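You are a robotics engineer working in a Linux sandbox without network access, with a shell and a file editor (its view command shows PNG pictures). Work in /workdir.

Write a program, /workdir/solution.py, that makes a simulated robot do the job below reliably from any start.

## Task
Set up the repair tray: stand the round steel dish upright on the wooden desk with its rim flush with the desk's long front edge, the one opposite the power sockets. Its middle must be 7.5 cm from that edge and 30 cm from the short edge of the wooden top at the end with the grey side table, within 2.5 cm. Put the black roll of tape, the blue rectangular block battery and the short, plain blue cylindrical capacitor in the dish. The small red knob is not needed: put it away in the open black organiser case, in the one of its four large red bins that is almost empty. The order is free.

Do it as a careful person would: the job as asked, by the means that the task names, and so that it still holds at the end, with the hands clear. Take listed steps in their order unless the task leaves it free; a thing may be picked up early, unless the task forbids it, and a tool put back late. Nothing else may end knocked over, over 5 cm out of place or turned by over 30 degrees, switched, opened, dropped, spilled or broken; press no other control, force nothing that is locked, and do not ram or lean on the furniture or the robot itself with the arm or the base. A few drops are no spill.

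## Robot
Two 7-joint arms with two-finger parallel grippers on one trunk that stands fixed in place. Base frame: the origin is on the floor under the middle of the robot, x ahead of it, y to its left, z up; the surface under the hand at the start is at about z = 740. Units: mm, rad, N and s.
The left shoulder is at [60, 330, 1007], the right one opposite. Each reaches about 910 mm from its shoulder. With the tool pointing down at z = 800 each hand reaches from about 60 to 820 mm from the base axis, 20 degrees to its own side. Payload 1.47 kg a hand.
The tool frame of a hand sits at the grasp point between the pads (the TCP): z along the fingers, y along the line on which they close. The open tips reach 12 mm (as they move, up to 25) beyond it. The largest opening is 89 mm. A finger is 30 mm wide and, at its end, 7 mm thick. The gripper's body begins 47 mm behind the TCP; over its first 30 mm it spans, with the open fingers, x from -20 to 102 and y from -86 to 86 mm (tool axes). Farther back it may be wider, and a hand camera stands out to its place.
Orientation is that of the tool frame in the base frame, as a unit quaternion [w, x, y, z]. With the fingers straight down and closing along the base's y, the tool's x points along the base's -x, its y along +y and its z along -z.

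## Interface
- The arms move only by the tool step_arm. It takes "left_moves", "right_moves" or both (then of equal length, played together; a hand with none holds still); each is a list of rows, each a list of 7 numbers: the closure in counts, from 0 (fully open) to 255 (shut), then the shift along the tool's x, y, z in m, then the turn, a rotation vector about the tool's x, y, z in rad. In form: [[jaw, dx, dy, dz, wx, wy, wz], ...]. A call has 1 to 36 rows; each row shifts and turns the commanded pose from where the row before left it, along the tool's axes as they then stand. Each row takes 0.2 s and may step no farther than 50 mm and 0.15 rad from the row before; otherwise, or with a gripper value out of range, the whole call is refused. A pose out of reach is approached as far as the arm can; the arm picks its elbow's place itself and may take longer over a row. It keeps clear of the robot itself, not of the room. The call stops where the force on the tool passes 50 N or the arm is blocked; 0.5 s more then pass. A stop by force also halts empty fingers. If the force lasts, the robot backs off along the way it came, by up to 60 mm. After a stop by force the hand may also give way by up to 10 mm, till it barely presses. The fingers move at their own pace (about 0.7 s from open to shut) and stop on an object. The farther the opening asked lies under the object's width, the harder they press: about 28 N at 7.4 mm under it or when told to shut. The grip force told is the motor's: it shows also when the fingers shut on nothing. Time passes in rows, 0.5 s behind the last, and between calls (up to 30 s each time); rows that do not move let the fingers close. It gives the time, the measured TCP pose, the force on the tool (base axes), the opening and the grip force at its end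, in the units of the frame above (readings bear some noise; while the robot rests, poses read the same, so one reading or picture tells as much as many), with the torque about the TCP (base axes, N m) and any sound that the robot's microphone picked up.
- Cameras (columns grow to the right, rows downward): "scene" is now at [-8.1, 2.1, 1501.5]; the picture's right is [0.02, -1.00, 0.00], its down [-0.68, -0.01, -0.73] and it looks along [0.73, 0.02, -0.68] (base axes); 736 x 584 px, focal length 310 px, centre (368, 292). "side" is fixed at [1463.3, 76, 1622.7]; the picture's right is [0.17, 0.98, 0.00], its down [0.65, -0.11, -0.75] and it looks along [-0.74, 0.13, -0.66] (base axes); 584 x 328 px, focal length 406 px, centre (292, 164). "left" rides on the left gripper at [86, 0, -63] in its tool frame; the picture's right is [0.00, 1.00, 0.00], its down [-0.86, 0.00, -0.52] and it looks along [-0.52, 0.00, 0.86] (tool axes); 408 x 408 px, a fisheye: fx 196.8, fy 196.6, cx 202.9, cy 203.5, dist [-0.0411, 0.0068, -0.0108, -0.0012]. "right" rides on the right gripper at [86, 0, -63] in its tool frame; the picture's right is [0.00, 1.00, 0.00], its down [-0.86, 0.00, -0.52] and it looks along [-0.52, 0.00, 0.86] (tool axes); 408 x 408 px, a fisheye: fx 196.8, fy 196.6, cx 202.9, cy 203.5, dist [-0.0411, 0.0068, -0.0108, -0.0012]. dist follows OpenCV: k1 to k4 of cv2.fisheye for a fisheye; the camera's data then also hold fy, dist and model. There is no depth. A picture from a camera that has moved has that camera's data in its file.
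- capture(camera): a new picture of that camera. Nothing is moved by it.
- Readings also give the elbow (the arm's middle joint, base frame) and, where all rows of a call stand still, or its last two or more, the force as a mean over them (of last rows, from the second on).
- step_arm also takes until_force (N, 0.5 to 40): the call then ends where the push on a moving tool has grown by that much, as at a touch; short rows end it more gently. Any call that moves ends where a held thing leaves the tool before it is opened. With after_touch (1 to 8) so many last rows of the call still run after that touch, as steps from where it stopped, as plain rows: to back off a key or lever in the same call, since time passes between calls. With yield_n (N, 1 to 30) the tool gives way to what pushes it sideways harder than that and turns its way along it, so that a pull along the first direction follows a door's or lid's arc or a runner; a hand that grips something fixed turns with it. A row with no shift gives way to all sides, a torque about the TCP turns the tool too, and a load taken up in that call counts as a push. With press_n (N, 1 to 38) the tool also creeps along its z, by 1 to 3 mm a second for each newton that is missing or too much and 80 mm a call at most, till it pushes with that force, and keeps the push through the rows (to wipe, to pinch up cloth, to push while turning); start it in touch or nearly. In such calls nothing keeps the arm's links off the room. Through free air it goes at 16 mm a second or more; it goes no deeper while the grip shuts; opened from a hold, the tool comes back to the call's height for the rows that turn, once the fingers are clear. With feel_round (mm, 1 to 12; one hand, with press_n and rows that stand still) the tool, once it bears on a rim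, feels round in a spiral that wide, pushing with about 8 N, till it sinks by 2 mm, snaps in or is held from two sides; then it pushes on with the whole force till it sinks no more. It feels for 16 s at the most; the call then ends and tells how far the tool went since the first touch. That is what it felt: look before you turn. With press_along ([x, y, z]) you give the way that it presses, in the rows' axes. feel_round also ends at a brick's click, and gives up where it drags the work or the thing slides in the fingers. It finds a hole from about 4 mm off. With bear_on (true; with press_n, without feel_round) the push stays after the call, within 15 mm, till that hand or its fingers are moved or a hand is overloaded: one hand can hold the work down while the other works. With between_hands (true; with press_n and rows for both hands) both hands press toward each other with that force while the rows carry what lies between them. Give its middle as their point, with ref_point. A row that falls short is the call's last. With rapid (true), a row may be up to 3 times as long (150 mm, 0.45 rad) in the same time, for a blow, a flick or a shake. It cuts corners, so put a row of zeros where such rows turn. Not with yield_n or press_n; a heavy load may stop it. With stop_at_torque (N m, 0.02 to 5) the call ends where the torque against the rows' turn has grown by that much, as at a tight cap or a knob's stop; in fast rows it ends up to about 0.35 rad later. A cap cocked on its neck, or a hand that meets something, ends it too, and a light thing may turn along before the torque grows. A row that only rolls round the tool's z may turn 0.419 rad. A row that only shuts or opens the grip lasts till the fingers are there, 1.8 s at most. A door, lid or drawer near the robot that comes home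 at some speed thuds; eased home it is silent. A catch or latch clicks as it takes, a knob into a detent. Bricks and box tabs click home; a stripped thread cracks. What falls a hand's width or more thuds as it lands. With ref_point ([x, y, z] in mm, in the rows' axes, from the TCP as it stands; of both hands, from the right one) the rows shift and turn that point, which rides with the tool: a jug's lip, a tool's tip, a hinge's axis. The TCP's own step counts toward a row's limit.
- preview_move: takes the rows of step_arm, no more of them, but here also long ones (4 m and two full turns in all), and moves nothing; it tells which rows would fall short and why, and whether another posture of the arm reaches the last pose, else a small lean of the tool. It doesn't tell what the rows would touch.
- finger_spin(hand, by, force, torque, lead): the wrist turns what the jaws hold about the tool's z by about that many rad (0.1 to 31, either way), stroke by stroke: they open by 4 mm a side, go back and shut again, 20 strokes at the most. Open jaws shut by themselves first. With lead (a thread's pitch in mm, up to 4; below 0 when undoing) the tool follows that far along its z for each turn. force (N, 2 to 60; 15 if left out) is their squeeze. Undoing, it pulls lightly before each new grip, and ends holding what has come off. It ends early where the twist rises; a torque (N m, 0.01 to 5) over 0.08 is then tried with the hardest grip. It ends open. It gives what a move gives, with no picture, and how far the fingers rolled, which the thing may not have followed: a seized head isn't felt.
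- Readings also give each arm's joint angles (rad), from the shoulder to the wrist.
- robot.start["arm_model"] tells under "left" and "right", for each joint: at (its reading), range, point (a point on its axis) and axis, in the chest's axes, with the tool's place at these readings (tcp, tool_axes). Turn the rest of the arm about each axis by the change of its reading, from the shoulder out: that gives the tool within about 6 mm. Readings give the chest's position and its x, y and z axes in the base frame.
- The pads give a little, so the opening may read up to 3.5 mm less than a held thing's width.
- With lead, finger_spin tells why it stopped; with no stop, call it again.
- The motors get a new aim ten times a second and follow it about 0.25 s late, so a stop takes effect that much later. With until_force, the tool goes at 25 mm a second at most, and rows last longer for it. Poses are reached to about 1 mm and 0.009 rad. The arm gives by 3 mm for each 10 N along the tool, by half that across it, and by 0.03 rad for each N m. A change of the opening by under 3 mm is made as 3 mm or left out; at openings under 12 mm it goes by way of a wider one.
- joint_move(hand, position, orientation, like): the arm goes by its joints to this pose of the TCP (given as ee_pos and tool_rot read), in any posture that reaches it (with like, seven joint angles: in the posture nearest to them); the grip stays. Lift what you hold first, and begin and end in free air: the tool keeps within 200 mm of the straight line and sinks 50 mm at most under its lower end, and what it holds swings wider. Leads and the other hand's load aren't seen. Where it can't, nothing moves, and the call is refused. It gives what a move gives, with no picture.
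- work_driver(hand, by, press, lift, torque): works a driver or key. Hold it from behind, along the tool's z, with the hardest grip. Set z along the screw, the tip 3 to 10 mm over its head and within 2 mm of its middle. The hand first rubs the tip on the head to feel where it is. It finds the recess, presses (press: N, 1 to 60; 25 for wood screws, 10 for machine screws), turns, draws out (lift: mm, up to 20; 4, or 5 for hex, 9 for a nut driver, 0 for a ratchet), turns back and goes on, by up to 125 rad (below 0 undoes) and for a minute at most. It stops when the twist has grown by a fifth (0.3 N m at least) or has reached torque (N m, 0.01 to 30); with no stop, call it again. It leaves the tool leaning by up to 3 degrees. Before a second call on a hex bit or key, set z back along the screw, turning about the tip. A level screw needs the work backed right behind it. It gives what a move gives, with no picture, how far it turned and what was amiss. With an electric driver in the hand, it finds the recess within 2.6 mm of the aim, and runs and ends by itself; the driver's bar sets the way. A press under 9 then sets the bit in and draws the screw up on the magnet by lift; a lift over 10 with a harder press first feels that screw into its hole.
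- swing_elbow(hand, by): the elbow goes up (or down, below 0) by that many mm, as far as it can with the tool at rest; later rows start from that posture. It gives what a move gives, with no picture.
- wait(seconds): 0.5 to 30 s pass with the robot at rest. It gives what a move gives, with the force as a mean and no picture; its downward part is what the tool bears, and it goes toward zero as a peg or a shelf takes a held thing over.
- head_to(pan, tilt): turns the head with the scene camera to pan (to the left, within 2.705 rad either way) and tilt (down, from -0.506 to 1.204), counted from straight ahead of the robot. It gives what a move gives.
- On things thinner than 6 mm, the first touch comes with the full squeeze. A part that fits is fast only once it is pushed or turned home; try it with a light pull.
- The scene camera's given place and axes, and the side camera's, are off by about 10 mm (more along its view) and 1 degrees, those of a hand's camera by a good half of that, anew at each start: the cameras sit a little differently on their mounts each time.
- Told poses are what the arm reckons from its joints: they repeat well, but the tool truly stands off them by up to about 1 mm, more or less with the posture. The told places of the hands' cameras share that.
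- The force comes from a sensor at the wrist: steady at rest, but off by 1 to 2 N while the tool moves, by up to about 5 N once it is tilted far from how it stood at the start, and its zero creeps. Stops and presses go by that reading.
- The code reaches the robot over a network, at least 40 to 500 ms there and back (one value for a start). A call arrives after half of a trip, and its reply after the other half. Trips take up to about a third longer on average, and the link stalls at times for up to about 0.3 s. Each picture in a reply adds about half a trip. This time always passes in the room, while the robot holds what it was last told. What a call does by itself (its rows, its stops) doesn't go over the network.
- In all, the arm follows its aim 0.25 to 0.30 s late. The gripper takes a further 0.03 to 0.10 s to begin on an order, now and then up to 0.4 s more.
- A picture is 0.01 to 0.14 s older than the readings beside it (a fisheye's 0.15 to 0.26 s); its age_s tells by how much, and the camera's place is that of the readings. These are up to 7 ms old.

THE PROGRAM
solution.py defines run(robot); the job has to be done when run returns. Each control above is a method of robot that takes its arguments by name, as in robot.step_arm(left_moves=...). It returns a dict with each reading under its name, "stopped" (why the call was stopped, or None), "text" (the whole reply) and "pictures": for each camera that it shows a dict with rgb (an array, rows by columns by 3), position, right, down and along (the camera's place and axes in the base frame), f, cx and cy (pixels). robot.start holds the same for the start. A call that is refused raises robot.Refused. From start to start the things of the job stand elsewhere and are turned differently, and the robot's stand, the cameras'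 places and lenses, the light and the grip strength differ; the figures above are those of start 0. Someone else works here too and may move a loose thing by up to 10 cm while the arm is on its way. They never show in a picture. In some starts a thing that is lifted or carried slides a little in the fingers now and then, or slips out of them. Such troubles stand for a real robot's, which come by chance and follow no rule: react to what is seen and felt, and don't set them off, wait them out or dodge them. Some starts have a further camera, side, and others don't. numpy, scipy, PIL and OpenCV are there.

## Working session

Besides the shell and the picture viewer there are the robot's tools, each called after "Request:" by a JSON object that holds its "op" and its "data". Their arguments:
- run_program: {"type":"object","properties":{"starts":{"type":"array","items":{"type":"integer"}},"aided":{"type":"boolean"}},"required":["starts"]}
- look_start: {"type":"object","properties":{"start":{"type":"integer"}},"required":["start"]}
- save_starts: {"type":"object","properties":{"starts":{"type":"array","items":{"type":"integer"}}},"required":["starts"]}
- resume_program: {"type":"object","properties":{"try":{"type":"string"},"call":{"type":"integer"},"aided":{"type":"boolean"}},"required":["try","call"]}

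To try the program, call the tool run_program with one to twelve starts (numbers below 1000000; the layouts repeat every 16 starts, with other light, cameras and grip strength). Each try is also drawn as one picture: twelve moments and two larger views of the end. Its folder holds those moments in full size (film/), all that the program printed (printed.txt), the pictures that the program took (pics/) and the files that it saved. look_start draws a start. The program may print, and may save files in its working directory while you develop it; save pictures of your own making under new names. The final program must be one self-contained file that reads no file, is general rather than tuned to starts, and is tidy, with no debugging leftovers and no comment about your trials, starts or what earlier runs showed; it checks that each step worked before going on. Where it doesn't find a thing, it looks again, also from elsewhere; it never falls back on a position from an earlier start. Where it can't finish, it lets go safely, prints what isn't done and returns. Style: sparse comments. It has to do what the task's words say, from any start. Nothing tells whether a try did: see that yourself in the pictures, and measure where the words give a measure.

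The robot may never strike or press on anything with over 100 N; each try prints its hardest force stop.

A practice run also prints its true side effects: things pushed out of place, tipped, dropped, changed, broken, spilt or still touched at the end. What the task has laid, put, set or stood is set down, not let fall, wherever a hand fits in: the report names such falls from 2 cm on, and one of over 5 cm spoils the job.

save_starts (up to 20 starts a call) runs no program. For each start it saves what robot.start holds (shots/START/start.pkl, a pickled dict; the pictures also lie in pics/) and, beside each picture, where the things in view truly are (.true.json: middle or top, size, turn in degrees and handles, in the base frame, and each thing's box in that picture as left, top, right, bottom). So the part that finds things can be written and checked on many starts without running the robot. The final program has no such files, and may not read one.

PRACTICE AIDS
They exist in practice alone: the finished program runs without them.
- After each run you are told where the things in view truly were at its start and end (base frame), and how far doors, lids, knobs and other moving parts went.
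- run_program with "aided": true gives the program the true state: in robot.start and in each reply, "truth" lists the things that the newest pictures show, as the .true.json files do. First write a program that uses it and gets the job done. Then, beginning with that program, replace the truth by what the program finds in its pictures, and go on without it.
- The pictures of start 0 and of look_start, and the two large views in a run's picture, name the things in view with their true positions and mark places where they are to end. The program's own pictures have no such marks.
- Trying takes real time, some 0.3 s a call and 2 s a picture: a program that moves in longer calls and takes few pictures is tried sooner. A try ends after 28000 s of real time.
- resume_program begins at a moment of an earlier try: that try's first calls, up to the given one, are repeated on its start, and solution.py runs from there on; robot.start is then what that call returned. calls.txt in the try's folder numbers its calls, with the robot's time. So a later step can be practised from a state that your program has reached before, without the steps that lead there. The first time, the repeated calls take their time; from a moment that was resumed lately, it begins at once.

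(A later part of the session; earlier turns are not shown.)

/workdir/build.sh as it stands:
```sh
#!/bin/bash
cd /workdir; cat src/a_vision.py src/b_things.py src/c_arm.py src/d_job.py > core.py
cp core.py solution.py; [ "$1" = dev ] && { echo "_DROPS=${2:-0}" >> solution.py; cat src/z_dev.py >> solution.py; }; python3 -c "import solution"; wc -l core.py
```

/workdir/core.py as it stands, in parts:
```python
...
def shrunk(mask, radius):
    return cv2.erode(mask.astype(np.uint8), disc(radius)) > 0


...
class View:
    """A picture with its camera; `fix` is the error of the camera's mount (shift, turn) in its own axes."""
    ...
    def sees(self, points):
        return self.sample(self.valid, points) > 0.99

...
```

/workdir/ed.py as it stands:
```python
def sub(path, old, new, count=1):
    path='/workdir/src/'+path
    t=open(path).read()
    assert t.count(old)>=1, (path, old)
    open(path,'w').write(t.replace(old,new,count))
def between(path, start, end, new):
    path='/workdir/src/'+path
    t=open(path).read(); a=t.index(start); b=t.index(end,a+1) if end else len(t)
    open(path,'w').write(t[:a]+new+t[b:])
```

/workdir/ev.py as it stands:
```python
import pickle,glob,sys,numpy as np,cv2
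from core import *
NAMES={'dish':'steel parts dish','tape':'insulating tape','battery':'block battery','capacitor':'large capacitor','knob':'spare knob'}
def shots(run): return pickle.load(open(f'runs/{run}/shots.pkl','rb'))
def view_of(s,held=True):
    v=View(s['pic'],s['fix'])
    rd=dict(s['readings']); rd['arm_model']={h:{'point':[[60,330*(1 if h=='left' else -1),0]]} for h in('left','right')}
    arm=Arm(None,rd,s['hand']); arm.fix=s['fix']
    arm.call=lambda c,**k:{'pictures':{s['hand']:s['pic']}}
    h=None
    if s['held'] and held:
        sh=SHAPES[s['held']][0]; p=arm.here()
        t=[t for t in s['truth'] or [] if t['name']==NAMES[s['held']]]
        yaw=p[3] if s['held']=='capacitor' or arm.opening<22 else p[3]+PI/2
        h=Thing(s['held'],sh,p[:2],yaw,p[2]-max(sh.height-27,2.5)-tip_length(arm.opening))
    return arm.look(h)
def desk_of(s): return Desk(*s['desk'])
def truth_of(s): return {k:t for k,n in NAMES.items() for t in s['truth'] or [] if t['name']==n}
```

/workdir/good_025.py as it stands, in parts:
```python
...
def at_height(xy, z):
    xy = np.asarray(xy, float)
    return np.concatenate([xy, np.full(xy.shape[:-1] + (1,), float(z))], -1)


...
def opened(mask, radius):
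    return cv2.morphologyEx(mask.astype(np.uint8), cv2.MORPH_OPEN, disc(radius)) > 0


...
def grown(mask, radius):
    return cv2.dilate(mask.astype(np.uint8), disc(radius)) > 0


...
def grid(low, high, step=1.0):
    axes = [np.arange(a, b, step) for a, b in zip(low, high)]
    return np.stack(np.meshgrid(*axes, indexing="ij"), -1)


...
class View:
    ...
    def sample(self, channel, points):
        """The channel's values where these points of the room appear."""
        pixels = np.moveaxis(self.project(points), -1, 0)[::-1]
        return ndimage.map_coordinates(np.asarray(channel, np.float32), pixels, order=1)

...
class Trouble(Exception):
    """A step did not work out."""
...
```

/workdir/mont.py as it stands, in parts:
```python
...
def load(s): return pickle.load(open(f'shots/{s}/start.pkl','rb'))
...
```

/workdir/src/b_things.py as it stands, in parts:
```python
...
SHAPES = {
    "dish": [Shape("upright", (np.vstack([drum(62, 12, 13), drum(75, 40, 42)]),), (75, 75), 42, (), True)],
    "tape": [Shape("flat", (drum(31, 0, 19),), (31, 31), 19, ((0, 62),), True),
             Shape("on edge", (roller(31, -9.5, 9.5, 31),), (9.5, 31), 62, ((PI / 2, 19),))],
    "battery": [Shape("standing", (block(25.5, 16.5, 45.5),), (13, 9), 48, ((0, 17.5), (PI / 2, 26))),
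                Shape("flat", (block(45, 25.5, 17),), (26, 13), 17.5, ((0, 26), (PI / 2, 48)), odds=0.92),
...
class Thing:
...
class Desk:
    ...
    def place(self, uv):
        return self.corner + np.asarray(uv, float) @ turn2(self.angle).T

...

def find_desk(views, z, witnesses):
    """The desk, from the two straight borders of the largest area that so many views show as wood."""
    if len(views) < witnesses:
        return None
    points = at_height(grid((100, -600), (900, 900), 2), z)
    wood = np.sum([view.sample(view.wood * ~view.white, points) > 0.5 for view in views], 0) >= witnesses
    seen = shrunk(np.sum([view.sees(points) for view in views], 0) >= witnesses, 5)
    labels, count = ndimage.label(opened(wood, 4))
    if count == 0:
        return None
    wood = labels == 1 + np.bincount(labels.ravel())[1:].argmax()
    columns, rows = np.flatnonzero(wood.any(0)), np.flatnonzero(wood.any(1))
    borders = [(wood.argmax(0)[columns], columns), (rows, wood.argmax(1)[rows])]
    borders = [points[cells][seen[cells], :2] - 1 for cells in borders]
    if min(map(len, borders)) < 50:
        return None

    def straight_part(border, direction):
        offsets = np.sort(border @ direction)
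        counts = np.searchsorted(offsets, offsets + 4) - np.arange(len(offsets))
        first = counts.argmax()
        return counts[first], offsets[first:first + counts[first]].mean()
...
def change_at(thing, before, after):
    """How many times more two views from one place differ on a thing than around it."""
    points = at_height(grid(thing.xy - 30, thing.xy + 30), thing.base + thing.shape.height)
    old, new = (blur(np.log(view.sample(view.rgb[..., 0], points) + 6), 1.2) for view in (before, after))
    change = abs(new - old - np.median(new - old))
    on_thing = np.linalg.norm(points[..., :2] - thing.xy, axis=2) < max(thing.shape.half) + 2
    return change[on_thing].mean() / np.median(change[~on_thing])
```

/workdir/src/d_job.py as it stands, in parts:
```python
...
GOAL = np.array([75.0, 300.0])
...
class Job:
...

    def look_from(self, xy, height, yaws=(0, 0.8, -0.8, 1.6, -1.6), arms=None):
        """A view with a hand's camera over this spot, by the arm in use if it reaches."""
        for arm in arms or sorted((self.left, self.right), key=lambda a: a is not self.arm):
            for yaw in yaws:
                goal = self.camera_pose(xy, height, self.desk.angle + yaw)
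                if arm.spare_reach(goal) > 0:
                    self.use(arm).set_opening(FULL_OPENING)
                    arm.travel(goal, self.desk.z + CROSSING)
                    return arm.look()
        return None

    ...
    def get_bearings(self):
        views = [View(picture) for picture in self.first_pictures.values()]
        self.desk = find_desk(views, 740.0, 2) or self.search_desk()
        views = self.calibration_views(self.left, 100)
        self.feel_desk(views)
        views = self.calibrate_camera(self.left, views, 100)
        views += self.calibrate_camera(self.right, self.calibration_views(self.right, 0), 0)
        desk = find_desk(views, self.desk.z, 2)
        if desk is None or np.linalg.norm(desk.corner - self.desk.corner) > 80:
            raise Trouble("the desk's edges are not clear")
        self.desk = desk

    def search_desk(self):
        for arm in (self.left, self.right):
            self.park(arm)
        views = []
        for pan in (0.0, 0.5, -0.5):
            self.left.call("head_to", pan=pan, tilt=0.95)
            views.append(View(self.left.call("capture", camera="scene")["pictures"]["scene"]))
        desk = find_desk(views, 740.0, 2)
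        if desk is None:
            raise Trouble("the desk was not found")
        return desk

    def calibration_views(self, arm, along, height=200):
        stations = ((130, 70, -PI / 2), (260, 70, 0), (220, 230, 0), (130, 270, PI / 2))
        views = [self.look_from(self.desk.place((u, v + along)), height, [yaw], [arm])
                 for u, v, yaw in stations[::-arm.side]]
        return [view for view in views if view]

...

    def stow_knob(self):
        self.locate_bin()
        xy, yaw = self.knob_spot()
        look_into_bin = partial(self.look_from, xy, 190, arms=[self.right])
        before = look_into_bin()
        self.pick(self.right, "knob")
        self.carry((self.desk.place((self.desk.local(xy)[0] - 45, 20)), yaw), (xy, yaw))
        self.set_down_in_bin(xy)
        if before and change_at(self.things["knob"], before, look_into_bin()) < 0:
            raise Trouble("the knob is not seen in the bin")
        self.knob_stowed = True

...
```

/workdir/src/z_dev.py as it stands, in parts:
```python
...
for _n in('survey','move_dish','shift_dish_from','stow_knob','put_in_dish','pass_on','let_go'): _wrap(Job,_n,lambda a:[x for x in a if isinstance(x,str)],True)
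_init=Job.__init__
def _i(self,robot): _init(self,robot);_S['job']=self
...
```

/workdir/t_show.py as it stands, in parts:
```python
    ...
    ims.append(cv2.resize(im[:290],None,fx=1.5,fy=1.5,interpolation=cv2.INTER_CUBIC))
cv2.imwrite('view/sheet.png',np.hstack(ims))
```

Request:
{"op": "run_program", "data": {"starts": [200,201,202,203,204,205,206,207,24,174], "aided": true}}

```text
start 200: the program ran to its end; ended at 232 s after 134 calls; force stops 0; side effects: none; picture: runs/026_start200/film.png
truly, at the start (base frame, mm): steel parts dish middle [510.0, 250.0, 761.0], turned -90.0 degrees; electronics desk top [600.0, 520.0, 740.0], turned -90.0 degrees; insulating tape middle [400.0, -13.0, 749.0], turned -32.0 degrees; parts dish top [510.0, 250.0, 754.0], turned -90.0 degrees; block battery middle [562.0, 18.0, 764.0], turned -77.0 degrees; large capacitor middle [576.0, 142.0, 748.0], turned 178.0 degrees; spare knob middle [475.0, 46.0, 748.0], turned -123.0 degrees; front corner bin top [740.0, -361.0, 744.0], turned -90.0 degrees; red probe middle [628.0, 235.0, 745.0], turned -90.0 degrees; green rechargeable cell middle [646.0, 350.0, 748.0], turned -90.0 degrees; orange rechargeable cell middle [661.0, 350.0, 748.0], turned -90.0 degrees; blue rechargeable cell middle [676.0, 350.0, 748.0], turned -90.0 degrees; red test lead middle [640.0, 56.0, 746.0]; cell tray middle [670.0, 350.0, 744.0], turned -90.0 degrees; black probe middle [670.0, 235.0, 745.0], turned -90.0 degrees; push switch bin middle [720.0, -227.0, 765.0], turned -90.0 degrees
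truly, at the end (base frame, mm): steel parts dish middle [427.0, 151.0, 761.0], turned -90.0 degrees; electronics desk top [600.0, 520.0, 740.0], turned -90.0 degrees; insulating tape middle [442.0, 137.0, 763.0], turned -28.0 degrees; parts dish top [427.0, 151.0, 754.0], turned -90.0 degrees; block battery middle [434.0, 188.0, 778.0], turned -81.0 degrees; large capacitor middle [393.0, 171.0, 762.0], turned 141.0 degrees; spare knob middle [731.0, -359.0, 753.0], turned -166.0 degrees; front corner bin top [740.0, -361.0, 744.0], turned -90.0 degrees; soldering iron middle [656.0, 586.0, 780.0], turned -90.0 degrees; iron stand middle [655.0, 572.0, 763.0], turned -90.0 degrees; green rechargeable cell middle [646.0, 350.0, 748.0], turned -90.0 degrees; orange rechargeable cell middle [661.0, 350.0, 748.0], turned -90.0 degrees
truly, parts that move: meter dial turns from 0 (shut) to 270 (open) degrees: 0 at the start, 0 to 0 on the way, 0 at the end; switch plunger slides from 0 (shut) to 2 (open) mm: -0 at the start, -0 to -0 on the way, -0 at the end
Done; the dish is 3 mm from its place.

start 201: the program ran to its end; ended at 254 s after 136 calls; force stops 0; side effects: none; picture: runs/026_start201/film.png
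truly, at the start (base frame, mm): steel parts dish middle [410.0, 300.0, 761.0], turned -90.0 degrees; electronics desk top [500.0, 570.0, 740.0], turned -90.0 degrees; insulating tape middle [308.0, 113.0, 749.0], turned -3.0 degrees; parts dish top [410.0, 300.0, 754.0], turned -90.0 degrees; block battery middle [330.0, -29.0, 764.0], turned -84.0 degrees; large capacitor middle [397.0, 58.0, 748.0], turned -158.0 degrees; spare knob middle [570.0, -87.0, 748.0], turned -60.0 degrees; front corner bin top [640.0, -311.0, 744.0], turned -90.0 degrees; push switch bin middle [620.0, -177.0, 765.0], turned -90.0 degrees; red probe middle [528.0, 285.0, 745.0], turned -90.0 degrees; front case latch middle [667.0, -143.0, 765.0], turned to 178.0 degrees (shut 0.0, open 178.0); green rechargeable cell middle [546.0, 400.0, 748.0], turned -90.0 degrees; brass potentiometer bin middle [660.0, -177.0, 765.0], turned -90.0 degrees; orange rechargeable cell middle [561.0, 400.0, 748.0], turned -90.0 degrees; black probe middle [570.0, 285.0, 745.0], turned -90.0 degrees; blue rechargeable cell middle [576.0, 400.0, 748.0], turned -90.0 degrees
truly, at the end (base frame, mm): steel parts dish middle [326.0, 201.0, 761.0], turned -88.0 degrees; electronics desk top [500.0, 570.0, 740.0], turned -90.0 degrees; insulating tape middle [344.0, 188.0, 763.0], turned 5.0 degrees; parts dish top [326.0, 201.0, 754.0], turned -88.0 degrees; block battery middle [324.0, 239.0, 778.0], turned -64.0 degrees; large capacitor middle [286.0, 197.0, 762.0], turned 167.0 degrees; spare knob middle [631.0, -311.0, 753.0], turned -36.0 degrees; front corner bin top [640.0, -311.0, 744.0], turned -90.0 degrees; soldering iron middle [556.0, 636.0, 780.0], turned -90.0 degrees; iron stand middle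 [555.0, 622.0, 763.0], turned -90.0 degrees; green rechargeable cell middle [546.0, 400.0, 748.0], turned -90.0 degrees; orange rechargeable cell middle [561.0, 400.0, 748.0], turned -90.0 degrees; blue rechargeable cell middle [576.0, 400.0, 748.0], turned -90.0 degrees; cell tray middle [570.0, 400.0, 744.0], turned -90.0 degrees; blinker kit board middle [620.0, 465.0, 746.0], turned -90.0 degrees; purple rechargeable cell middle [591.0, 400.0, 748.0], turned -90.0 degrees
truly, parts that move: front case latch turns from 0 (shut) to 178 (open) degrees: 178 at the start, 178 to 178 on the way, 178 at the end; meter dial turns from 0 (shut) to 270 (open) degrees: 0 at the start, 0 to 0 on the way, 0 at the end; switch plunger slides from 0 (shut) to 2 (open) mm: -0 at the start, -0 to -0 on the way, -0 at the end
Done; the dish is 2 mm from its place.

start 202: the program ran to its end; ended at 233 s after 137 calls; force stops 0; side effects: none; picture: runs/026_start202/film.png
truly, at the start (base frame, mm): steel parts dish middle [460.0, 250.0, 761.0], turned -90.0 degrees; electronics desk top [550.0, 520.0, 740.0], turned -90.0 degrees; insulating tape middle [451.0, 99.0, 749.0], turned -121.0 degrees; parts dish top [460.0, 250.0, 754.0], turned -90.0 degrees; block battery middle [339.0, -22.0, 764.0], turned -72.0 degrees; large capacitor middle [529.0, -34.0, 748.0], turned -145.0 degrees; spare knob middle [391.0, -28.0, 748.0], turned 67.0 degrees; front corner bin top [690.0, -361.0, 744.0], turned -90.0 degrees; red probe middle [578.0, 235.0, 745.0], turned -90.0 degrees; push switch bin middle [670.0, -227.0, 765.0], turned -90.0 degrees; black probe middle [620.0, 235.0, 745.0], turned -90.0 degrees; green rechargeable cell middle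 [596.0, 350.0, 748.0], turned -90.0 degrees; front case latch middle [717.0, -193.0, 765.0], turned to 178.0 degrees (shut 0.0, open 178.0); orange rechargeable cell middle [611.0, 350.0, 748.0], turned -90.0 degrees; brass potentiometer bin middle [710.0, -227.0, 765.0], turned -90.0 degrees; red test lead middle [590.0, 56.0, 746.0]
truly, at the end (base frame, mm): steel parts dish middle [375.0, 152.0, 761.0], turned -90.0 degrees; electronics desk top [550.0, 520.0, 740.0], turned -90.0 degrees; insulating tape middle [392.0, 137.0, 763.0], turned -123.0 degrees; parts dish top [375.0, 152.0, 754.0], turned -90.0 degrees; block battery middle [382.0, 190.0, 778.0], turned -84.0 degrees; large capacitor middle [338.0, 157.0, 762.0], turned 164.0 degrees; spare knob middle [680.0, -361.0, 753.0], turned 42.0 degrees; front corner bin top [690.0, -361.0, 744.0], turned -90.0 degrees; soldering iron middle [606.0, 586.0, 780.0], turned -90.0 degrees; iron stand middle [605.0, 572.0, 763.0], turned -90.0 degrees; green rechargeable cell middle [596.0, 350.0, 748.0], turned -90.0 degrees; orange rechargeable cell middle [611.0, 350.0, 748.0], turned -90.0 degrees; tin of brass wool middle [690.0, 565.0, 755.0], turned -90.0 degrees; blue rechargeable cell middle [626.0, 350.0, 748.0], turned -90.0 degrees; cell tray middle [620.0, 350.0, 744.0], turned -90.0 degrees; blinker kit board middle [670.0, 415.0, 746.0], turned -90.0 degrees
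truly, parts that move: front case latch turns from 0 (shut) to 178 (open) degrees: 178 at the start, 178 to 178 on the way, 178 at the end; meter dial turns from 0 (shut) to 270 (open) degrees: 0 at the start, 0 to 0 on the way, 0 at the end; switch plunger slides from 0 (shut) to 2 (open) mm: -0 at the start, -0 to -0 on the way, -0 at the end
Done; the dish is 3 mm from its place.

start 203: the program ran to its end; ended at 228 s after 134 calls; force stops 0; side effects: none; picture: runs/026_start203/film.png
truly, at the start (base frame, mm): steel parts dish middle [460.0, 350.0, 761.0], turned -90.0 degrees; electronics desk top [550.0, 620.0, 740.0], turned -90.0 degrees; insulating tape middle [419.0, 162.0, 749.0], turned -51.0 degrees; parts dish top [460.0, 350.0, 754.0], turned -90.0 degrees; block battery middle [458.0, 34.0, 764.0], turned 171.0 degrees; large capacitor middle [329.0, 128.0, 748.0], turned -132.0 degrees; spare knob middle [448.0, 71.0, 748.0], turned -54.0 degrees; front corner bin top [690.0, -261.0, 744.0], turned -90.0 degrees; red probe middle [578.0, 335.0, 745.0], turned -90.0 degrees; green rechargeable cell middle [596.0, 450.0, 748.0], turned -90.0 degrees; orange rechargeable cell middle [611.0, 450.0, 748.0], turned -90.0 degrees; blue rechargeable cell middle [626.0, 450.0, 748.0], turned -90.0 degrees; cell tray middle [620.0, 450.0, 744.0], turned -90.0 degrees; black probe middle [620.0, 335.0, 745.0], turned -90.0 degrees; purple rechargeable cell middle [641.0, 450.0, 748.0], turned -90.0 degrees; blinker kit board middle [670.0, 515.0, 746.0], turned -90.0 degrees
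truly, at the end (base frame, mm): steel parts dish middle [378.0, 250.0, 761.0], turned -88.0 degrees; electronics desk top [550.0, 620.0, 740.0], turned -90.0 degrees; insulating tape middle [361.0, 260.0, 763.0], turned -49.0 degrees; parts dish top [378.0, 250.0, 754.0], turned -88.0 degrees; block battery middle [412.0, 263.0, 778.0], turned -175.0 degrees; large capacitor middle [407.0, 222.0, 762.0], turned 149.0 degrees; spare knob middle [682.0, -260.0, 753.0], turned -149.0 degrees; front corner bin top [690.0, -261.0, 744.0], turned -90.0 degrees; green rechargeable cell middle [596.0, 450.0, 748.0], turned -90.0 degrees; soldering iron middle [606.0, 686.0, 780.0], turned -90.0 degrees; orange rechargeable cell middle [611.0, 450.0, 748.0], turned -90.0 degrees; iron stand middle [605.0, 672.0, 763.0], turned -90.0 degrees; blue rechargeable cell middle [626.0, 450.0, 748.0], turned -90.0 degrees; cell tray middle [620.0, 450.0, 744.0], turned -90.0 degrees; purple rechargeable cell middle [641.0, 450.0, 748.0], turned -90.0 degrees; blinker kit board middle [670.0, 515.0, 746.0], turned -90.0 degrees
truly, parts that move: meter dial turns from 0 (shut) to 270 (open) degrees: 0 at the start, 0 to 0 on the way, 0 at the end; front case latch turns from 0 (shut) to 178 (open) degrees: 178 at the start, 178 to 178 on the way, 178 at the end; switch plunger slides from 0 (shut) to 2 (open) mm: -0 at the start, -0 to -0 on the way, -0 at the end
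Done; the dish is 3 mm from its place.

start 204: the program ran to its end; ended at 288 s after 137 calls; force stops 0; side effects: none; picture: runs/026_start204/film.png
truly, at the start (base frame, mm): steel parts dish middle [410.0, 250.0, 761.0], turned -90.0 degrees; electronics desk top [500.0, 520.0, 740.0], turned -90.0 degrees; insulating tape middle [344.0, 70.0, 749.0], turned -6.0 degrees; parts dish top [410.0, 250.0, 754.0], turned -90.0 degrees; block battery middle [294.0, -84.0, 764.0], turned 105.0 degrees; large capacitor middle [285.0, -18.0, 748.0], turned -43.0 degrees; spare knob middle [543.0, -39.0, 748.0], turned 137.0 degrees; front corner bin top [640.0, -361.0, 744.0], turned -90.0 degrees; push switch bin middle [620.0, -227.0, 765.0], turned -90.0 degrees; red probe middle [528.0, 235.0, 745.0], turned -90.0 degrees; front case latch middle [667.0, -193.0, 765.0], turned to 178.0 degrees (shut 0.0, open 178.0); brass potentiometer bin middle [660.0, -227.0, 765.0], turned -90.0 degrees; black probe middle [570.0, 235.0, 745.0], turned -90.0 degrees; black test lead plug middle [610.0, 70.0, 779.0], turned -90.0 degrees; red test lead middle [540.0, 56.0, 746.0]; display bin middle [660.0, -281.0, 765.0], turned -90.0 degrees
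truly, at the end (base frame, mm): steel parts dish middle [326.0, 152.0, 761.0], turned -89.0 degrees; electronics desk top [500.0, 520.0, 740.0], turned -90.0 degrees; insulating tape middle [341.0, 137.0, 763.0], turned -8.0 degrees; parts dish top [326.0, 152.0, 754.0], turned -89.0 degrees; block battery middle [288.0, 140.0, 778.0], turned 171.0 degrees; large capacitor middle [313.0, 186.0, 762.0], turned -60.0 degrees; spare knob middle [630.0, -360.0, 753.0], turned 61.0 degrees; front corner bin top [640.0, -361.0, 744.0], turned -90.0 degrees; soldering iron middle [556.0, 586.0, 780.0], turned -90.0 degrees; iron stand middle [555.0, 572.0, 763.0], turned -90.0 degrees; green rechargeable cell middle [546.0, 350.0, 748.0], turned -90.0 degrees; tin of brass wool middle [640.0, 565.0, 755.0], turned -90.0 degrees; orange rechargeable cell middle [561.0, 350.0, 748.0], turned -90.0 degrees; blue rechargeable cell middle [576.0, 350.0, 748.0], turned -90.0 degrees; blinker kit board middle [620.0, 415.0, 746.0], turned -90.0 degrees; cell tray middle [570.0, 350.0, 744.0], turned -90.0 degrees
truly, parts that move: front case latch turns from 0 (shut) to 178 (open) degrees: 178 at the start, 178 to 178 on the way, 178 at the end; meter dial turns from 0 (shut) to 270 (open) degrees: 0 at the start, 0 to 0 on the way, 0 at the end; switch plunger slides from 0 (shut) to 2 (open) mm: -0 at the start, -0 to -0 on the way, -0 at the end
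Done; the dish is 2 mm from its place.

start 205: the program ran to its end; ended at 230 s after 133 calls; force stops 0; side effects: none; picture: runs/026_start205/film.png
truly, at the start (base frame, mm): steel parts dish middle [410.0, 250.0, 761.0], turned -90.0 degrees; electronics desk top [500.0, 520.0, 740.0], turned -90.0 degrees; insulating tape middle [359.0, 64.0, 749.0], turned 25.0 degrees; parts dish top [410.0, 250.0, 754.0], turned -90.0 degrees; block battery middle [357.0, -131.0, 764.0], turned -107.0 degrees; large capacitor middle [479.0, 87.0, 748.0], turned -60.0 degrees; spare knob middle [294.0, -14.0, 748.0], turned -73.0 degrees; front corner bin top [640.0, -361.0, 744.0], turned -90.0 degrees; push switch bin middle [620.0, -227.0, 765.0], turned -90.0 degrees; front case latch middle [667.0, -193.0, 765.0], turned to 178.0 degrees (shut 0.0, open 178.0); red test lead middle [540.0, 56.0, 746.0]; new carbon filter middle [665.0, -82.0, 745.0], turned -90.0 degrees; brass potentiometer bin middle [660.0, -227.0, 765.0], turned -90.0 degrees; meter dial middle [660.0, 55.0, 778.0], turned to 0.0 degrees (shut 0.0, open 270.0); red probe middle [528.0, 235.0, 745.0], turned -90.0 degrees; stepper driver board middle [700.0, -220.0, 764.0], turned -89.0 degrees
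truly, at the end (base frame, mm): steel parts dish middle [326.0, 151.0, 761.0], turned -89.0 degrees; electronics desk top [500.0, 520.0, 740.0], turned -90.0 degrees; insulating tape middle [342.0, 135.0, 763.0], turned 23.0 degrees; parts dish top [326.0, 151.0, 754.0], turned -89.0 degrees; block battery middle [289.0, 139.0, 778.0], turned -10.0 degrees; large capacitor middle [318.0, 188.0, 762.0], turned -60.0 degrees; spare knob middle [631.0, -362.0, 753.0], turned -121.0 degrees; front corner bin top [640.0, -361.0, 744.0], turned -90.0 degrees; soldering iron middle [556.0, 586.0, 780.0], turned -90.0 degrees; iron stand middle [555.0, 572.0, 763.0], turned -90.0 degrees; green rechargeable cell middle [546.0, 350.0, 748.0], turned -90.0 degrees; tin of brass wool middle [640.0, 565.0, 755.0], turned -90.0 degrees; orange rechargeable cell middle [561.0, 350.0, 748.0], turned -90.0 degrees; blue rechargeable cell middle [576.0, 350.0, 748.0], turned -90.0 degrees; blinker kit board middle [620.0, 415.0, 746.0], turned -90.0 degrees; cell tray middle [570.0, 350.0, 744.0], turned -90.0 degrees
truly, parts that move: front case latch turns from 0 (shut) to 178 (open) degrees: 178 at the start, 178 to 178 on the way, 178 at the end; meter dial turns from 0 (shut) to 270 (open) degrees: 0 at the start, 0 to 0 on the way, 0 at the end; switch plunger slides from 0 (shut) to 2 (open) mm: -0 at the start, -0 to -0 on the way, -0 at the end
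Done; the dish is 1 mm from its place.

start 206: the program ran to its end; ended at 231 s after 133 calls; force stops 0; side effects: none; picture: runs/026_start206/film.png
truly, at the start (base frame, mm): steel parts dish middle [410.0, 300.0, 761.0], turned -90.0 degrees; electronics desk top [500.0, 570.0, 740.0], turned -90.0 degrees; insulating tape middle [288.0, 136.0, 749.0], turned 15.0 degrees; parts dish top [410.0, 300.0, 754.0], turned -90.0 degrees; block battery middle [443.0, 43.0, 764.0], turned 131.0 degrees; large capacitor middle [319.0, 66.0, 748.0], turned -8.0 degrees; spare knob middle [417.0, 100.0, 748.0], turned -24.0 degrees; front corner bin top [640.0, -311.0, 744.0], turned -90.0 degrees; red probe middle [528.0, 285.0, 745.0], turned -90.0 degrees; black probe middle [570.0, 285.0, 745.0], turned -90.0 degrees; red test lead middle [540.0, 106.0, 746.0]; black test lead plug middle [610.0, 120.0, 779.0], turned -90.0 degrees; green rechargeable cell middle [546.0, 400.0, 748.0], turned -90.0 degrees; push switch bin middle [620.0, -177.0, 765.0], turned -90.0 degrees; orange rechargeable cell middle [561.0, 400.0, 748.0], turned -90.0 degrees; blue rechargeable cell middle [576.0, 400.0, 748.0], turned -90.0 degrees
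truly, at the end (base frame, mm): steel parts dish middle [326.0, 202.0, 761.0], turned -90.0 degrees; electronics desk top [500.0, 570.0, 740.0], turned -90.0 degrees; insulating tape middle [342.0, 187.0, 763.0], turned 18.0 degrees; parts dish top [326.0, 202.0, 754.0], turned -90.0 degrees; block battery middle [332.0, 239.0, 778.0], turned 102.0 degrees; large capacitor middle [295.0, 224.0, 762.0], turned -25.0 degrees; spare knob middle [632.0, -311.0, 753.0], turned -95.0 degrees; front corner bin top [640.0, -311.0, 744.0], turned -90.0 degrees; soldering iron middle [556.0, 636.0, 780.0], turned -90.0 degrees; iron stand middle [555.0, 622.0, 763.0], turned -90.0 degrees; green rechargeable cell middle [546.0, 400.0, 748.0], turned -90.0 degrees; orange rechargeable cell middle [561.0, 400.0, 748.0], turned -90.0 degrees; blue rechargeable cell middle [576.0, 400.0, 748.0], turned -90.0 degrees; cell tray middle [570.0, 400.0, 744.0], turned -90.0 degrees; blinker kit board middle [620.0, 465.0, 746.0], turned -90.0 degrees; purple rechargeable cell middle [591.0, 400.0, 748.0], turned -90.0 degrees
truly, parts that move: meter dial turns from 0 (shut) to 270 (open) degrees: 0 at the start, 0 to 0 on the way, 0 at the end; front case latch turns from 0 (shut) to 178 (open) degrees: 178 at the start, 178 to 178 on the way, 178 at the end; switch plunger slides from 0 (shut) to 2 (open) mm: -0 at the start, -0 to -0 on the way, -0 at the end
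Done; the dish is 2 mm from its place.

start 207: the program ran to its end; ended at 254 s after 134 calls; force stops 0; side effects: none; picture: runs/026_start207/film.png
truly, at the start (base frame, mm): steel parts dish middle [460.0, 300.0, 761.0], turned -90.0 degrees; electronics desk top [550.0, 570.0, 740.0], turned -90.0 degrees; insulating tape middle [465.0, 97.0, 749.0], turned 101.0 degrees; parts dish top [460.0, 300.0, 754.0], turned -90.0 degrees; block battery middle [623.0, -7.0, 764.0], turned 172.0 degrees; large capacitor middle [458.0, 6.0, 748.0], turned 146.0 degrees; spare knob middle [385.0, -25.0, 748.0], turned 148.0 degrees; front corner bin top [690.0, -311.0, 744.0], turned -90.0 degrees; red probe middle [578.0, 285.0, 745.0], turned -90.0 degrees; black probe middle [620.0, 285.0, 745.0], turned -90.0 degrees; green rechargeable cell middle [596.0, 400.0, 748.0], turned -90.0 degrees; red test lead middle [590.0, 106.0, 746.0]; orange rechargeable cell middle [611.0, 400.0, 748.0], turned -90.0 degrees
truly, at the end (base frame, mm): steel parts dish middle [375.0, 202.0, 761.0], turned -89.0 degrees; electronics desk top [550.0, 570.0, 740.0], turned -90.0 degrees; insulating tape middle [356.0, 215.0, 763.0], turned 94.0 degrees; parts dish top [375.0, 202.0, 754.0], turned -89.0 degrees; block battery middle [411.0, 209.0, 778.0], turned 176.0 degrees; large capacitor middle [375.0, 160.0, 762.0], turned 123.0 degrees; spare knob middle [681.0, -310.0, 753.0], turned 106.0 degrees; front corner bin top [690.0, -311.0, 744.0], turned -90.0 degrees; soldering iron middle [606.0, 636.0, 780.0], turned -90.0 degrees; iron stand middle [605.0, 622.0, 763.0], turned -90.0 degrees; green rechargeable cell middle [596.0, 400.0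, 748.0], turned -90.0 degrees; orange rechargeable cell middle [611.0, 400.0, 748.0], turned -90.0 degrees; blue rechargeable cell middle [626.0, 400.0, 748.0], turned -90.0 degrees; cell tray middle [620.0, 400.0, 744.0], turned -90.0 degrees; purple rechargeable cell middle [641.0, 400.0, 748.0], turned -90.0 degrees; blinker kit board middle [670.0, 465.0, 746.0], turned -90.0 degrees
truly, parts that move: meter dial turns from 0 (shut) to 270 (open) degrees: 0 at the start, 0 to 0 on the way, 0 at the end; switch plunger slides from 0 (shut) to 2 (open) mm: -0 at the start, -0 to -0 on the way, -0 at the end
Done; the dish is 1 mm from its place.

start 24: the program ran to its end; ended at 63 s after 29 calls; force stops 0; side effects: none; picture: runs/026_start24/film.png
truly, at the start (base frame, mm): steel parts dish middle [510.0, 250.0, 761.0], turned -90.0 degrees; electronics desk top [600.0, 520.0, 740.0], turned -90.0 degrees; insulating tape middle [400.0, -13.0, 749.0], turned -32.0 degrees; parts dish top [510.0, 250.0, 754.0], turned -90.0 degrees; block battery middle [562.0, 18.0, 764.0], turned -77.0 degrees; large capacitor middle [576.0, 142.0, 748.0], turned 178.0 degrees; spare knob middle [475.0, 46.0, 748.0], turned -123.0 degrees; front corner bin top [740.0, -361.0, 744.0], turned -90.0 degrees; push switch bin middle [720.0, -227.0, 765.0], turned -90.0 degrees; red test lead middle [640.0, 56.0, 746.0]; front case latch middle [767.0, -193.0, 765.0], turned to 178.0 degrees (shut 0.0, open 178.0); brass potentiometer bin middle [760.0, -227.0, 765.0], turned -90.0 degrees; red probe middle [628.0, 235.0, 745.0], turned -90.0 degrees; display bin middle [760.0, -281.0, 765.0], turned -90.0 degrees; new carbon filter middle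 [765.0, -82.0, 745.0], turned -90.0 degrees
truly, at the end (base frame, mm): steel parts dish middle [510.0, 250.0, 761.0], turned -90.0 degrees; electronics desk top [600.0, 520.0, 740.0], turned -90.0 degrees; insulating tape middle [400.0, -13.0, 749.0], turned -32.0 degrees; parts dish top [510.0, 250.0, 754.0], turned -90.0 degrees; block battery middle [562.0, 18.0, 764.0], turned -77.0 degrees; large capacitor middle [576.0, 142.0, 748.0], turned 178.0 degrees; spare knob middle [475.0, 46.0, 748.0], turned -123.0 degrees; front corner bin top [740.0, -361.0, 744.0], turned -90.0 degrees; soldering iron middle [656.0, 586.0, 780.0], turned -90.0 degrees; iron stand middle [655.0, 572.0, 763.0], turned -90.0 degrees; green rechargeable cell middle [646.0, 350.0, 748.0], turned -90.0 degrees; orange rechargeable cell middle [661.0, 350.0, 748.0], turned -90.0 degrees
truly, parts that move: front case latch turns from 0 (shut) to 178 (open) degrees: 178 at the start, 178 to 178 on the way, 178 at the end; meter dial turns from 0 (shut) to 270 (open) degrees: 0 at the start, 0 to 0 on the way, 0 at the end
Trouble: the desk's edges are not clear
Not done: knob, dish, tape, capacitor, battery

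start 174: the program ran to its end; ended at 230 s after 133 calls; force stops 0; side effects: none; picture: runs/026_start174/film.png
truly, at the start (base frame, mm): steel parts dish middle [410.0, 300.0, 761.0], turned -90.0 degrees; electronics desk top [500.0, 570.0, 740.0], turned -90.0 degrees; insulating tape middle [288.0, 136.0, 749.0], turned 15.0 degrees; parts dish top [410.0, 300.0, 754.0], turned -90.0 degrees; block battery middle [443.0, 43.0, 764.0], turned 131.0 degrees; large capacitor middle [319.0, 66.0, 748.0], turned -8.0 degrees; spare knob middle [417.0, 100.0, 748.0], turned -24.0 degrees; front corner bin top [640.0, -311.0, 744.0], turned -90.0 degrees; red probe middle [528.0, 285.0, 745.0], turned -90.0 degrees; black probe middle [570.0, 285.0, 745.0], turned -90.0 degrees; green rechargeable cell middle [546.0, 400.0, 748.0], turned -90.0 degrees; orange rechargeable cell middle [561.0, 400.0, 748.0], turned -90.0 degrees; blue rechargeable cell middle [576.0, 400.0, 748.0], turned -90.0 degrees; cell tray middle [570.0, 400.0, 744.0], turned -90.0 degrees; purple rechargeable cell middle [591.0, 400.0, 748.0], turned -90.0 degrees; black test lead middle [602.0, 172.0, 746.0]
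truly, at the end (base frame, mm): steel parts dish middle [326.0, 202.0, 761.0], turned -89.0 degrees; electronics desk top [500.0, 570.0, 740.0], turned -90.0 degrees; insulating tape middle [332.0, 181.0, 763.0], turned 13.0 degrees; parts dish top [326.0, 202.0, 754.0], turned -89.0 degrees; block battery middle [352.0, 229.0, 778.0], turned 71.0 degrees; large capacitor middle [305.0, 234.0, 762.0], turned -52.0 degrees; spare knob middle [630.0, -310.0, 753.0], turned -106.0 degrees; front corner bin top [640.0, -311.0, 744.0], turned -90.0 degrees; soldering iron middle [556.0, 636.0, 780.0], turned -90.0 degrees; iron stand middle [555.0, 622.0, 763.0], turned -90.0 degrees; green rechargeable cell middle [546.0, 400.0, 748.0], turned -90.0 degrees; orange rechargeable cell middle [561.0, 400.0, 748.0], turned -90.0 degrees; blue rechargeable cell middle [576.0, 400.0, 748.0], turned -90.0 degrees; cell tray middle [570.0, 400.0, 744.0], turned -90.0 degrees; blinker kit board middle [620.0, 465.0, 746.0], turned -90.0 degrees; purple rechargeable cell middle [591.0, 400.0, 748.0], turned -90.0 degrees
truly, parts that move: meter dial turns from 0 (shut) to 270 (open) degrees: 0 at the start, 0 to 0 on the way, 0 at the end; front case latch turns from 0 (shut) to 178 (open) degrees: 178 at the start, 178 to 178 on the way, 178 at the end; switch plunger slides from 0 (shut) to 2 (open) mm: -0 at the start, -0 to -0 on the way, -0 at the end
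Done; the dish is 2 mm from its place.
```

```bash
cd /workdir && grep -H change_at runs/026*/log.txt | sed 's/runs.026_//;s/.log.txt//' | tr '\n' ' '; echo; grep -v "^  #" runs/026_start24/log.txt; grep "find_desk\|calibrate" runs/018_start24/log.txt runs/011_start24/log.txt; python3 - <<'E'
from ev import *
S=shots('026_start24'); ims=[]
for s in S:
    v=View(s['pic'],s['fix']); im=s['pic']['rgb'][:300,...,::-1].copy()
    w=np.repeat(np.uint8(255*(v.wood*~v.white))[:300,:,None],3,2)
    ims.append(cv2.resize(np.vstack([im,w]),None,fx=.56,fy=.56,interpolation=cv2.INTER_AREA))
cv2.imwrite('view/sheet.png',np.hstack(ims))
E
```

```text
start174:  change_at 5.63 start200:  change_at 6.09 start201:  change_at 5.81 start202:  change_at 5.93 start203:  change_at 5.52 start204:  change_at 5.83 start205:  change_at 6.24 start206:  change_at 4.48 start207:  change_at 6.48 
  find_desk (array([ 336.1, -159.6]), np.float64(-0.0), 740.0)
  calibrate (array([ 5.2,  8. , -0.1]), array([-0.16,  0.02,  0.1 ]))
  calibrate (array([2.1, 0.2, 0.1]), array([-0.27, -0.22, -0.43]))
  find_desk (array([349.2, -25.4]), np.float64(-0.0), np.float64(740.5))
runs/018_start24/log.txt:  find_desk (array([ 336.1, -159.6]), np.float64(-0.0), 740.0)
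runs/018_start24/log.txt:  calibrate (array([ 5. ,  7.7, -0.1]), array([-0.21,  0.05,  0.12]))
runs/018_start24/log.txt:  calibrate (array([2.5, 0.2, 1.3]), array([-0.23, -0.3 , -0.48]))
runs/018_start24/log.txt:  find_desk (array([ 347.7, -147.2]), np.float64(-0.2), np.float64(740.3))
runs/011_start24/log.txt:  find_desk (array([ 336.1, -159.6]), np.float64(-0.0), 740.0)
runs/011_start24/log.txt:  calibrate (array([4.9, 7.8, 0.4]), array([-0.19,  0.1 , -0.01]))
runs/011_start24/log.txt:  calibrate (array([3.2, 0.2, 1.9]), array([-0.22, -0.42, -0.46]))
runs/011_start24/log.txt:  find_desk (array([ 349.3, -145.5]), np.float64(-0.0), np.float64(740.1))
```

View /workdir/view/sheet.png

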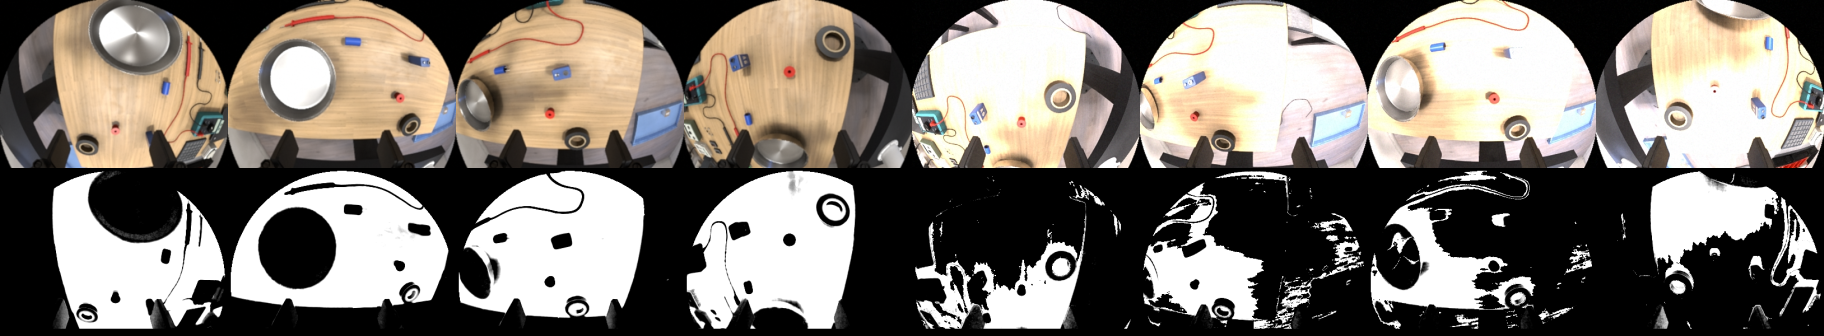

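```bash
cd /workdir && python3 - <<'E'
from ed import *
B='b_things.py';D='d_job.py'
between(B,'def find_desk(','    labels, count = ndimage.label(opened(wood, 4))','''def find_desk(views, z):
    """The desk, from the two straight borders of the largest area that two or more views show as wood."""
    points = at_height(grid((100, -600), (900, 900), 2), z)
    for_wood, against = np.zeros((2, *points.shape[:2]), int)
    for view in views:
        telling, woody = (view.sample(mask, points) > 0.5 for mask in (view.valid & ~view.white, view.wood))
        for_wood += telling & woody
        against += telling & ~woody
    wood, beyond = for_wood >= 2, opened((against >= for_wood) & (against > 0), 2)
''')
sub(B,'''    borders = [points[cells][seen[cells], :2] - 1 for cells in borders]''','''    borders = [points[cells][grown(beyond, 2)[cells], :2] - 1 for cells in borders]''')
sub(D,'find_desk(views, 740.0, 2) or','find_desk(views, 740.0) or')
sub(D,'find_desk(views, 740.0, 2)','find_desk(views, 740.0)')
between(D,'''        desk = find_desk(views, self.desk.z, 2)''','''    def search_desk''','''        for arm, along in ((self.left, -40), (self.right, -70), (self.left, 30), (None, 0)):
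            desk = find_desk(views, self.desk.z)
            if desk and np.linalg.norm(desk.corner - self.desk.corner) < 80:
                self.desk = desk
                return
            views += self.calibration_views(arm, along, 240) if arm else []
        raise Trouble("the desk's edges are not clear")

''')
sub(D,'''< 0:
            raise Trouble("the knob is not seen''','''< 2:
            raise Trouble("the knob is not seen''')
E
./build.sh; cat > t_desk.py <<'E'
from ev import *
import good_025 as old, os
from multiprocessing import Pool
def gained(p,g):
    q=dict(p); q['rgb']=np.clip(p['rgb']*g,0,255).astype(np.uint8); return q
def one(run):
    S=shots(run); fix={s['hand']:s['fix'] for s in S if s['fix'].any()}
    if run=='026_start24': fix={s['hand']:s['fix'] for s in shots('018_start24') if s['fix'].any()}
    top=[t for s in S for t in s['truth'] or [] if t['name']=='electronics desk'][0]; top=np.array(top.get('centre') or top['top'])[:2]-(250,670)
    C=[s for s in S if 'calibration_views' in s['who']]; out=[]
    for g in ((1,1),(1,1.6),(1.6,1),(1.35,1.35),(1.7,1.7),(.5,.5)):
        V=[View(gained(s['pic'],g[s['hand']=='right']),fix[s['hand']]) for s in C]
        e=lambda d:-1 if d is None else np.linalg.norm(d.place(GOAL)-top-GOAL)
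        out.append((e(old.find_desk(V,740.,2)),e(find_desk(V,740.))))
    return run,np.array(out)
def first(n):
    st=pickle.load(open(f'shots/{n}/start.pkl','rb')); V=[View(p) for p in st['pictures'].values()]
    import json
    top=[t for f in glob.glob(f'shots/{n}/pics/*.true.json') for t in json.load(open(f)) if t['name']=='electronics desk'][0]; top=np.array(top.get('centre') or top['top'])[:2]-(250,670)
    e=lambda d:-1 if d is None else np.linalg.norm(d.corner-top)
    return e(old.find_desk(V,740.,2)),e(find_desk(V,740.))
if __name__=='__main__':
    runs=sorted(f.split('/')[1] for a in sys.argv[1:] for f in glob.glob(f'runs/{a}*/shots.pkl'))
    R=Pool(2).map(one,runs); E=np.array([r[1] for r in R])
    for k,nm in enumerate(('old','new')): print(nm,'none',(E[...,k]<0).sum(0),'over10',(E[...,k]>10).sum(0),'max',E[...,k].max(0).round(),'median',np.median(E[...,k],0).round(1),len(R))
    for r,e in R:
        if (e[:,1]>10).any() or e[0,1]<0: print(r,e.round().T.tolist())
    F=np.array(Pool(2).map(first,sorted(int(d) for d in os.listdir('shots'))))
    print('start pictures: none',(F<0).sum(0),'max',F.max(0).round(),'median',np.median(F,0).round(),len(F))
E
export OMP_NUM_THREADS=1; time python3 t_desk.py 010 011 018 020 024 026
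```

```text
1406 core.py
old none [0 2 1 3 7 0] over10 [1 1 2 0 3 1] max [125. 126. 126.   4. 126. 126.] median [1.7 1.9 2.  1.4 2.3 1.9] 42
new none [0 2 1 3 7 0] over10 [2 1 2 0 3 1] max [126. 126. 126.   4. 125. 126.] median [1.7 1.9 2.  1.4 2.3 1.9] 42
011_start24 [[5.0, -1.0, 126.0, -1.0, -1.0, 3.0], [126.0, -1.0, 126.0, -1.0, -1.0, 3.0]]
018_start128 [[3.0, 4.0, 3.0, 4.0, 119.0, 3.0], [3.0, 4.0, 3.0, 4.0, 119.0, 3.0]]
020_start44 [[1.0, 126.0, 0.0, 2.0, 126.0, 1.0], [1.0, 126.0, 0.0, 2.0, 125.0, 1.0]]
024_start47 [[2.0, 2.0, 2.0, 1.0, 3.0, 2.0], [2.0, 2.0, 2.0, 1.0, 122.0, 2.0]]
026_start24 [[125.0, 3.0, 125.0, -1.0, -1.0, 126.0], [125.0, 3.0, 125.0, -1.0, -1.0, 126.0]]multiprocessing.pool.RemoteTraceback: 
"""
Traceback (most recent call last):
  File "/workdir/t_desk.py", line 19, in first
    top=[t for f in glob.glob(f'shots/{n}/pics/*.true.json') for t in json.load(open(f)) if t['name']=='electronics desk'][0]; top=np.array(top.get('centre') or top['top'])[:2]-(250,670)
                                                                                            ~^^^^^^^^
TypeError: string indices must be integers, not 'str'
"""

The above exception was the direct cause of the following exception:

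Traceback (most recent call last):
  File "/workdir/t_desk.py", line 28, in <module>
    F=np.array(Pool(2).map(first,sorted(int(d) for d in os.listdir('shots'))))
               ~~~~~~~~~~~^^^^^^^^^^^^^^^^^^^^^^^^^^^^^^^^^^^^^^^^^^^^^^^^^^^
TypeError: string indices must be integers, not 'str'

real	1m45.396s
user	2m56.104s
sys	0m4.451s
```

```bash
cd /workdir && python3 - <<'E'
from ed import *
B='b_things.py';D='d_job.py'
between(B,'def find_desk(','    labels, count = ndimage.label(opened(wood, 4))','''def find_desk(views, z):
    """The desk, from the two straight borders of the largest area that two or more views show as wood."""
    if len(views) < 2:
        return None
    points = at_height(grid((100, -600), (900, 900), 2), z)
    wood = np.sum([view.sample(view.wood * ~view.white, points) > 0.5 for view in views], 0) >= 2
    seen = shrunk(np.sum([view.sees(points) for view in views], 0) >= 2, 5)
''')
sub(B,'''points[cells][grown(beyond, 2)[cells], :2]''','''points[cells][seen[cells], :2]''')
between(D,'''        for arm, along in ((self.left, -40)''','''    def search_desk''','''        self.desk = self.refine_desk(views)

    def refine_desk(self, views):
        """The desk as the hand cameras show it; they look again from elsewhere while its edges are not clear."""
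        for arm, along in ((None, 0), (self.left, -40), (self.right, -70), (self.left, 30)):
            if arm:
                views = views + self.calibration_views(arm, along, 240)
            desk = find_desk(views, self.desk.z)
            if desk and np.linalg.norm(desk.corner - self.desk.corner) < 80:
                return desk
        raise Trouble("the desk's edges are not clear")

''')
sub('z_dev.py',"_init=Job.__init__","""_rd=Job.refine_desk
def _r(self,views): return _rd(self,views[4:] if _DROPS==5 else views)
Job.refine_desk=_r
_init=Job.__init__""")
E
./build.sh dev 5; python3 - <<'E'
from ev import *
# null case of the knob check: the same two views, at a spot of the bin without the knob
for r in sorted(glob.glob('runs/026*/shots.pkl')):
    S=[s for s in shots(r.split('/')[1]) if s['who'][-3:-1]==['stow_knob','look_from'] or s['who'][-2:]==['stow_knob','look_from']]
    if len(S)<2: continue
    a,b=[View(s['pic'],s['fix']) for s in S[:2]]; k=np.array(truth_of(S[1])['knob']['centre'][:2])
    print(r[5:17],[round(float(change_at(Thing('knob',SHAPES['knob'][0],k+d,0,744),a,b)),1) for d in ((0,0),(0,30),(0,-30),(28,0))])
E
```

```text
1408 core.py
026_start174 [6.0, 0.6, 1.2, 0.6]
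026_start200 [6.1, 0.5, 0.9, 0.8]
026_start201 [5.5, 0.6, 1.2, 0.8]
026_start202 [5.3, 0.9, 1.2, 0.6]
026_start203 [5.6, 0.7, 0.9, 0.6]
026_start204 [6.3, 0.9, 1.2, 0.9]
026_start205 [6.4, 0.5, 1.0, 0.6]
026_start206 [4.7, 0.6, 1.4, 0.5]
026_start207 [6.6, 0.7, 1.0, 0.7]
```

Request:
{"op": "run_program", "data": {"starts": [24], "aided": true}}

```text
start 24: the program ran to its end; ended at 388 s after 228 calls; force stops 0; side effects: none; picture: runs/027_start24/film.png
truly, at the start (base frame, mm): steel parts dish middle [510.0, 250.0, 761.0], turned -90.0 degrees; electronics desk top [600.0, 520.0, 740.0], turned -90.0 degrees; insulating tape middle [400.0, -13.0, 749.0], turned -32.0 degrees; parts dish top [510.0, 250.0, 754.0], turned -90.0 degrees; block battery middle [562.0, 18.0, 764.0], turned -77.0 degrees; large capacitor middle [576.0, 142.0, 748.0], turned 178.0 degrees; spare knob middle [475.0, 46.0, 748.0], turned -123.0 degrees; front corner bin top [740.0, -361.0, 744.0], turned -90.0 degrees; push switch bin middle [720.0, -227.0, 765.0], turned -90.0 degrees; red test lead middle [640.0, 56.0, 746.0]; front case latch middle [767.0, -193.0, 765.0], turned to 178.0 degrees (shut 0.0, open 178.0); brass potentiometer bin middle [760.0, -227.0, 765.0], turned -90.0 degrees; red probe middle [628.0, 235.0, 745.0], turned -90.0 degrees; display bin middle [760.0, -281.0, 765.0], turned -90.0 degrees; new carbon filter middle [765.0, -82.0, 745.0], turned -90.0 degrees
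truly, at the end (base frame, mm): steel parts dish middle [425.0, 151.0, 761.0], turned -91.0 degrees; electronics desk top [600.0, 520.0, 740.0], turned -90.0 degrees; insulating tape middle [442.0, 136.0, 763.0], turned -28.0 degrees; parts dish top [425.0, 151.0, 754.0], turned -91.0 degrees; block battery middle [423.0, 189.0, 778.0], turned -81.0 degrees; large capacitor middle [378.0, 150.0, 762.0], turned -13.0 degrees; spare knob middle [709.0, -292.0, 751.0], turned 167.0 degrees; front corner bin top [740.0, -361.0, 744.0], turned -90.0 degrees; soldering iron middle [656.0, 586.0, 780.0], turned -90.0 degrees; iron stand middle [655.0, 572.0, 763.0], turned -90.0 degrees; green rechargeable cell middle [646.0, 350.0, 748.0], turned -90.0 degrees; orange rechargeable cell middle [661.0, 350.0, 748.0], turned -90.0 degrees
truly, parts that move: front case latch turns from 0 (shut) to 178 (open) degrees: 178 at the start, 178 to 178 on the way, 178 at the end; meter dial turns from 0 (shut) to 270 (open) degrees: 0 at the start, 0 to 0 on the way, 0 at the end; switch plunger slides from 0 (shut) to 2 (open) mm: -0 at the start, -0 to -0 on the way, -0 at the end
Trouble: right arm: stopped in row 22 (right hand): the held thing left the tool; the commanded pose is now the measured one
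Trouble: the fingers missed the capacitor (opening 0.0 mm)
Not done: knob
```

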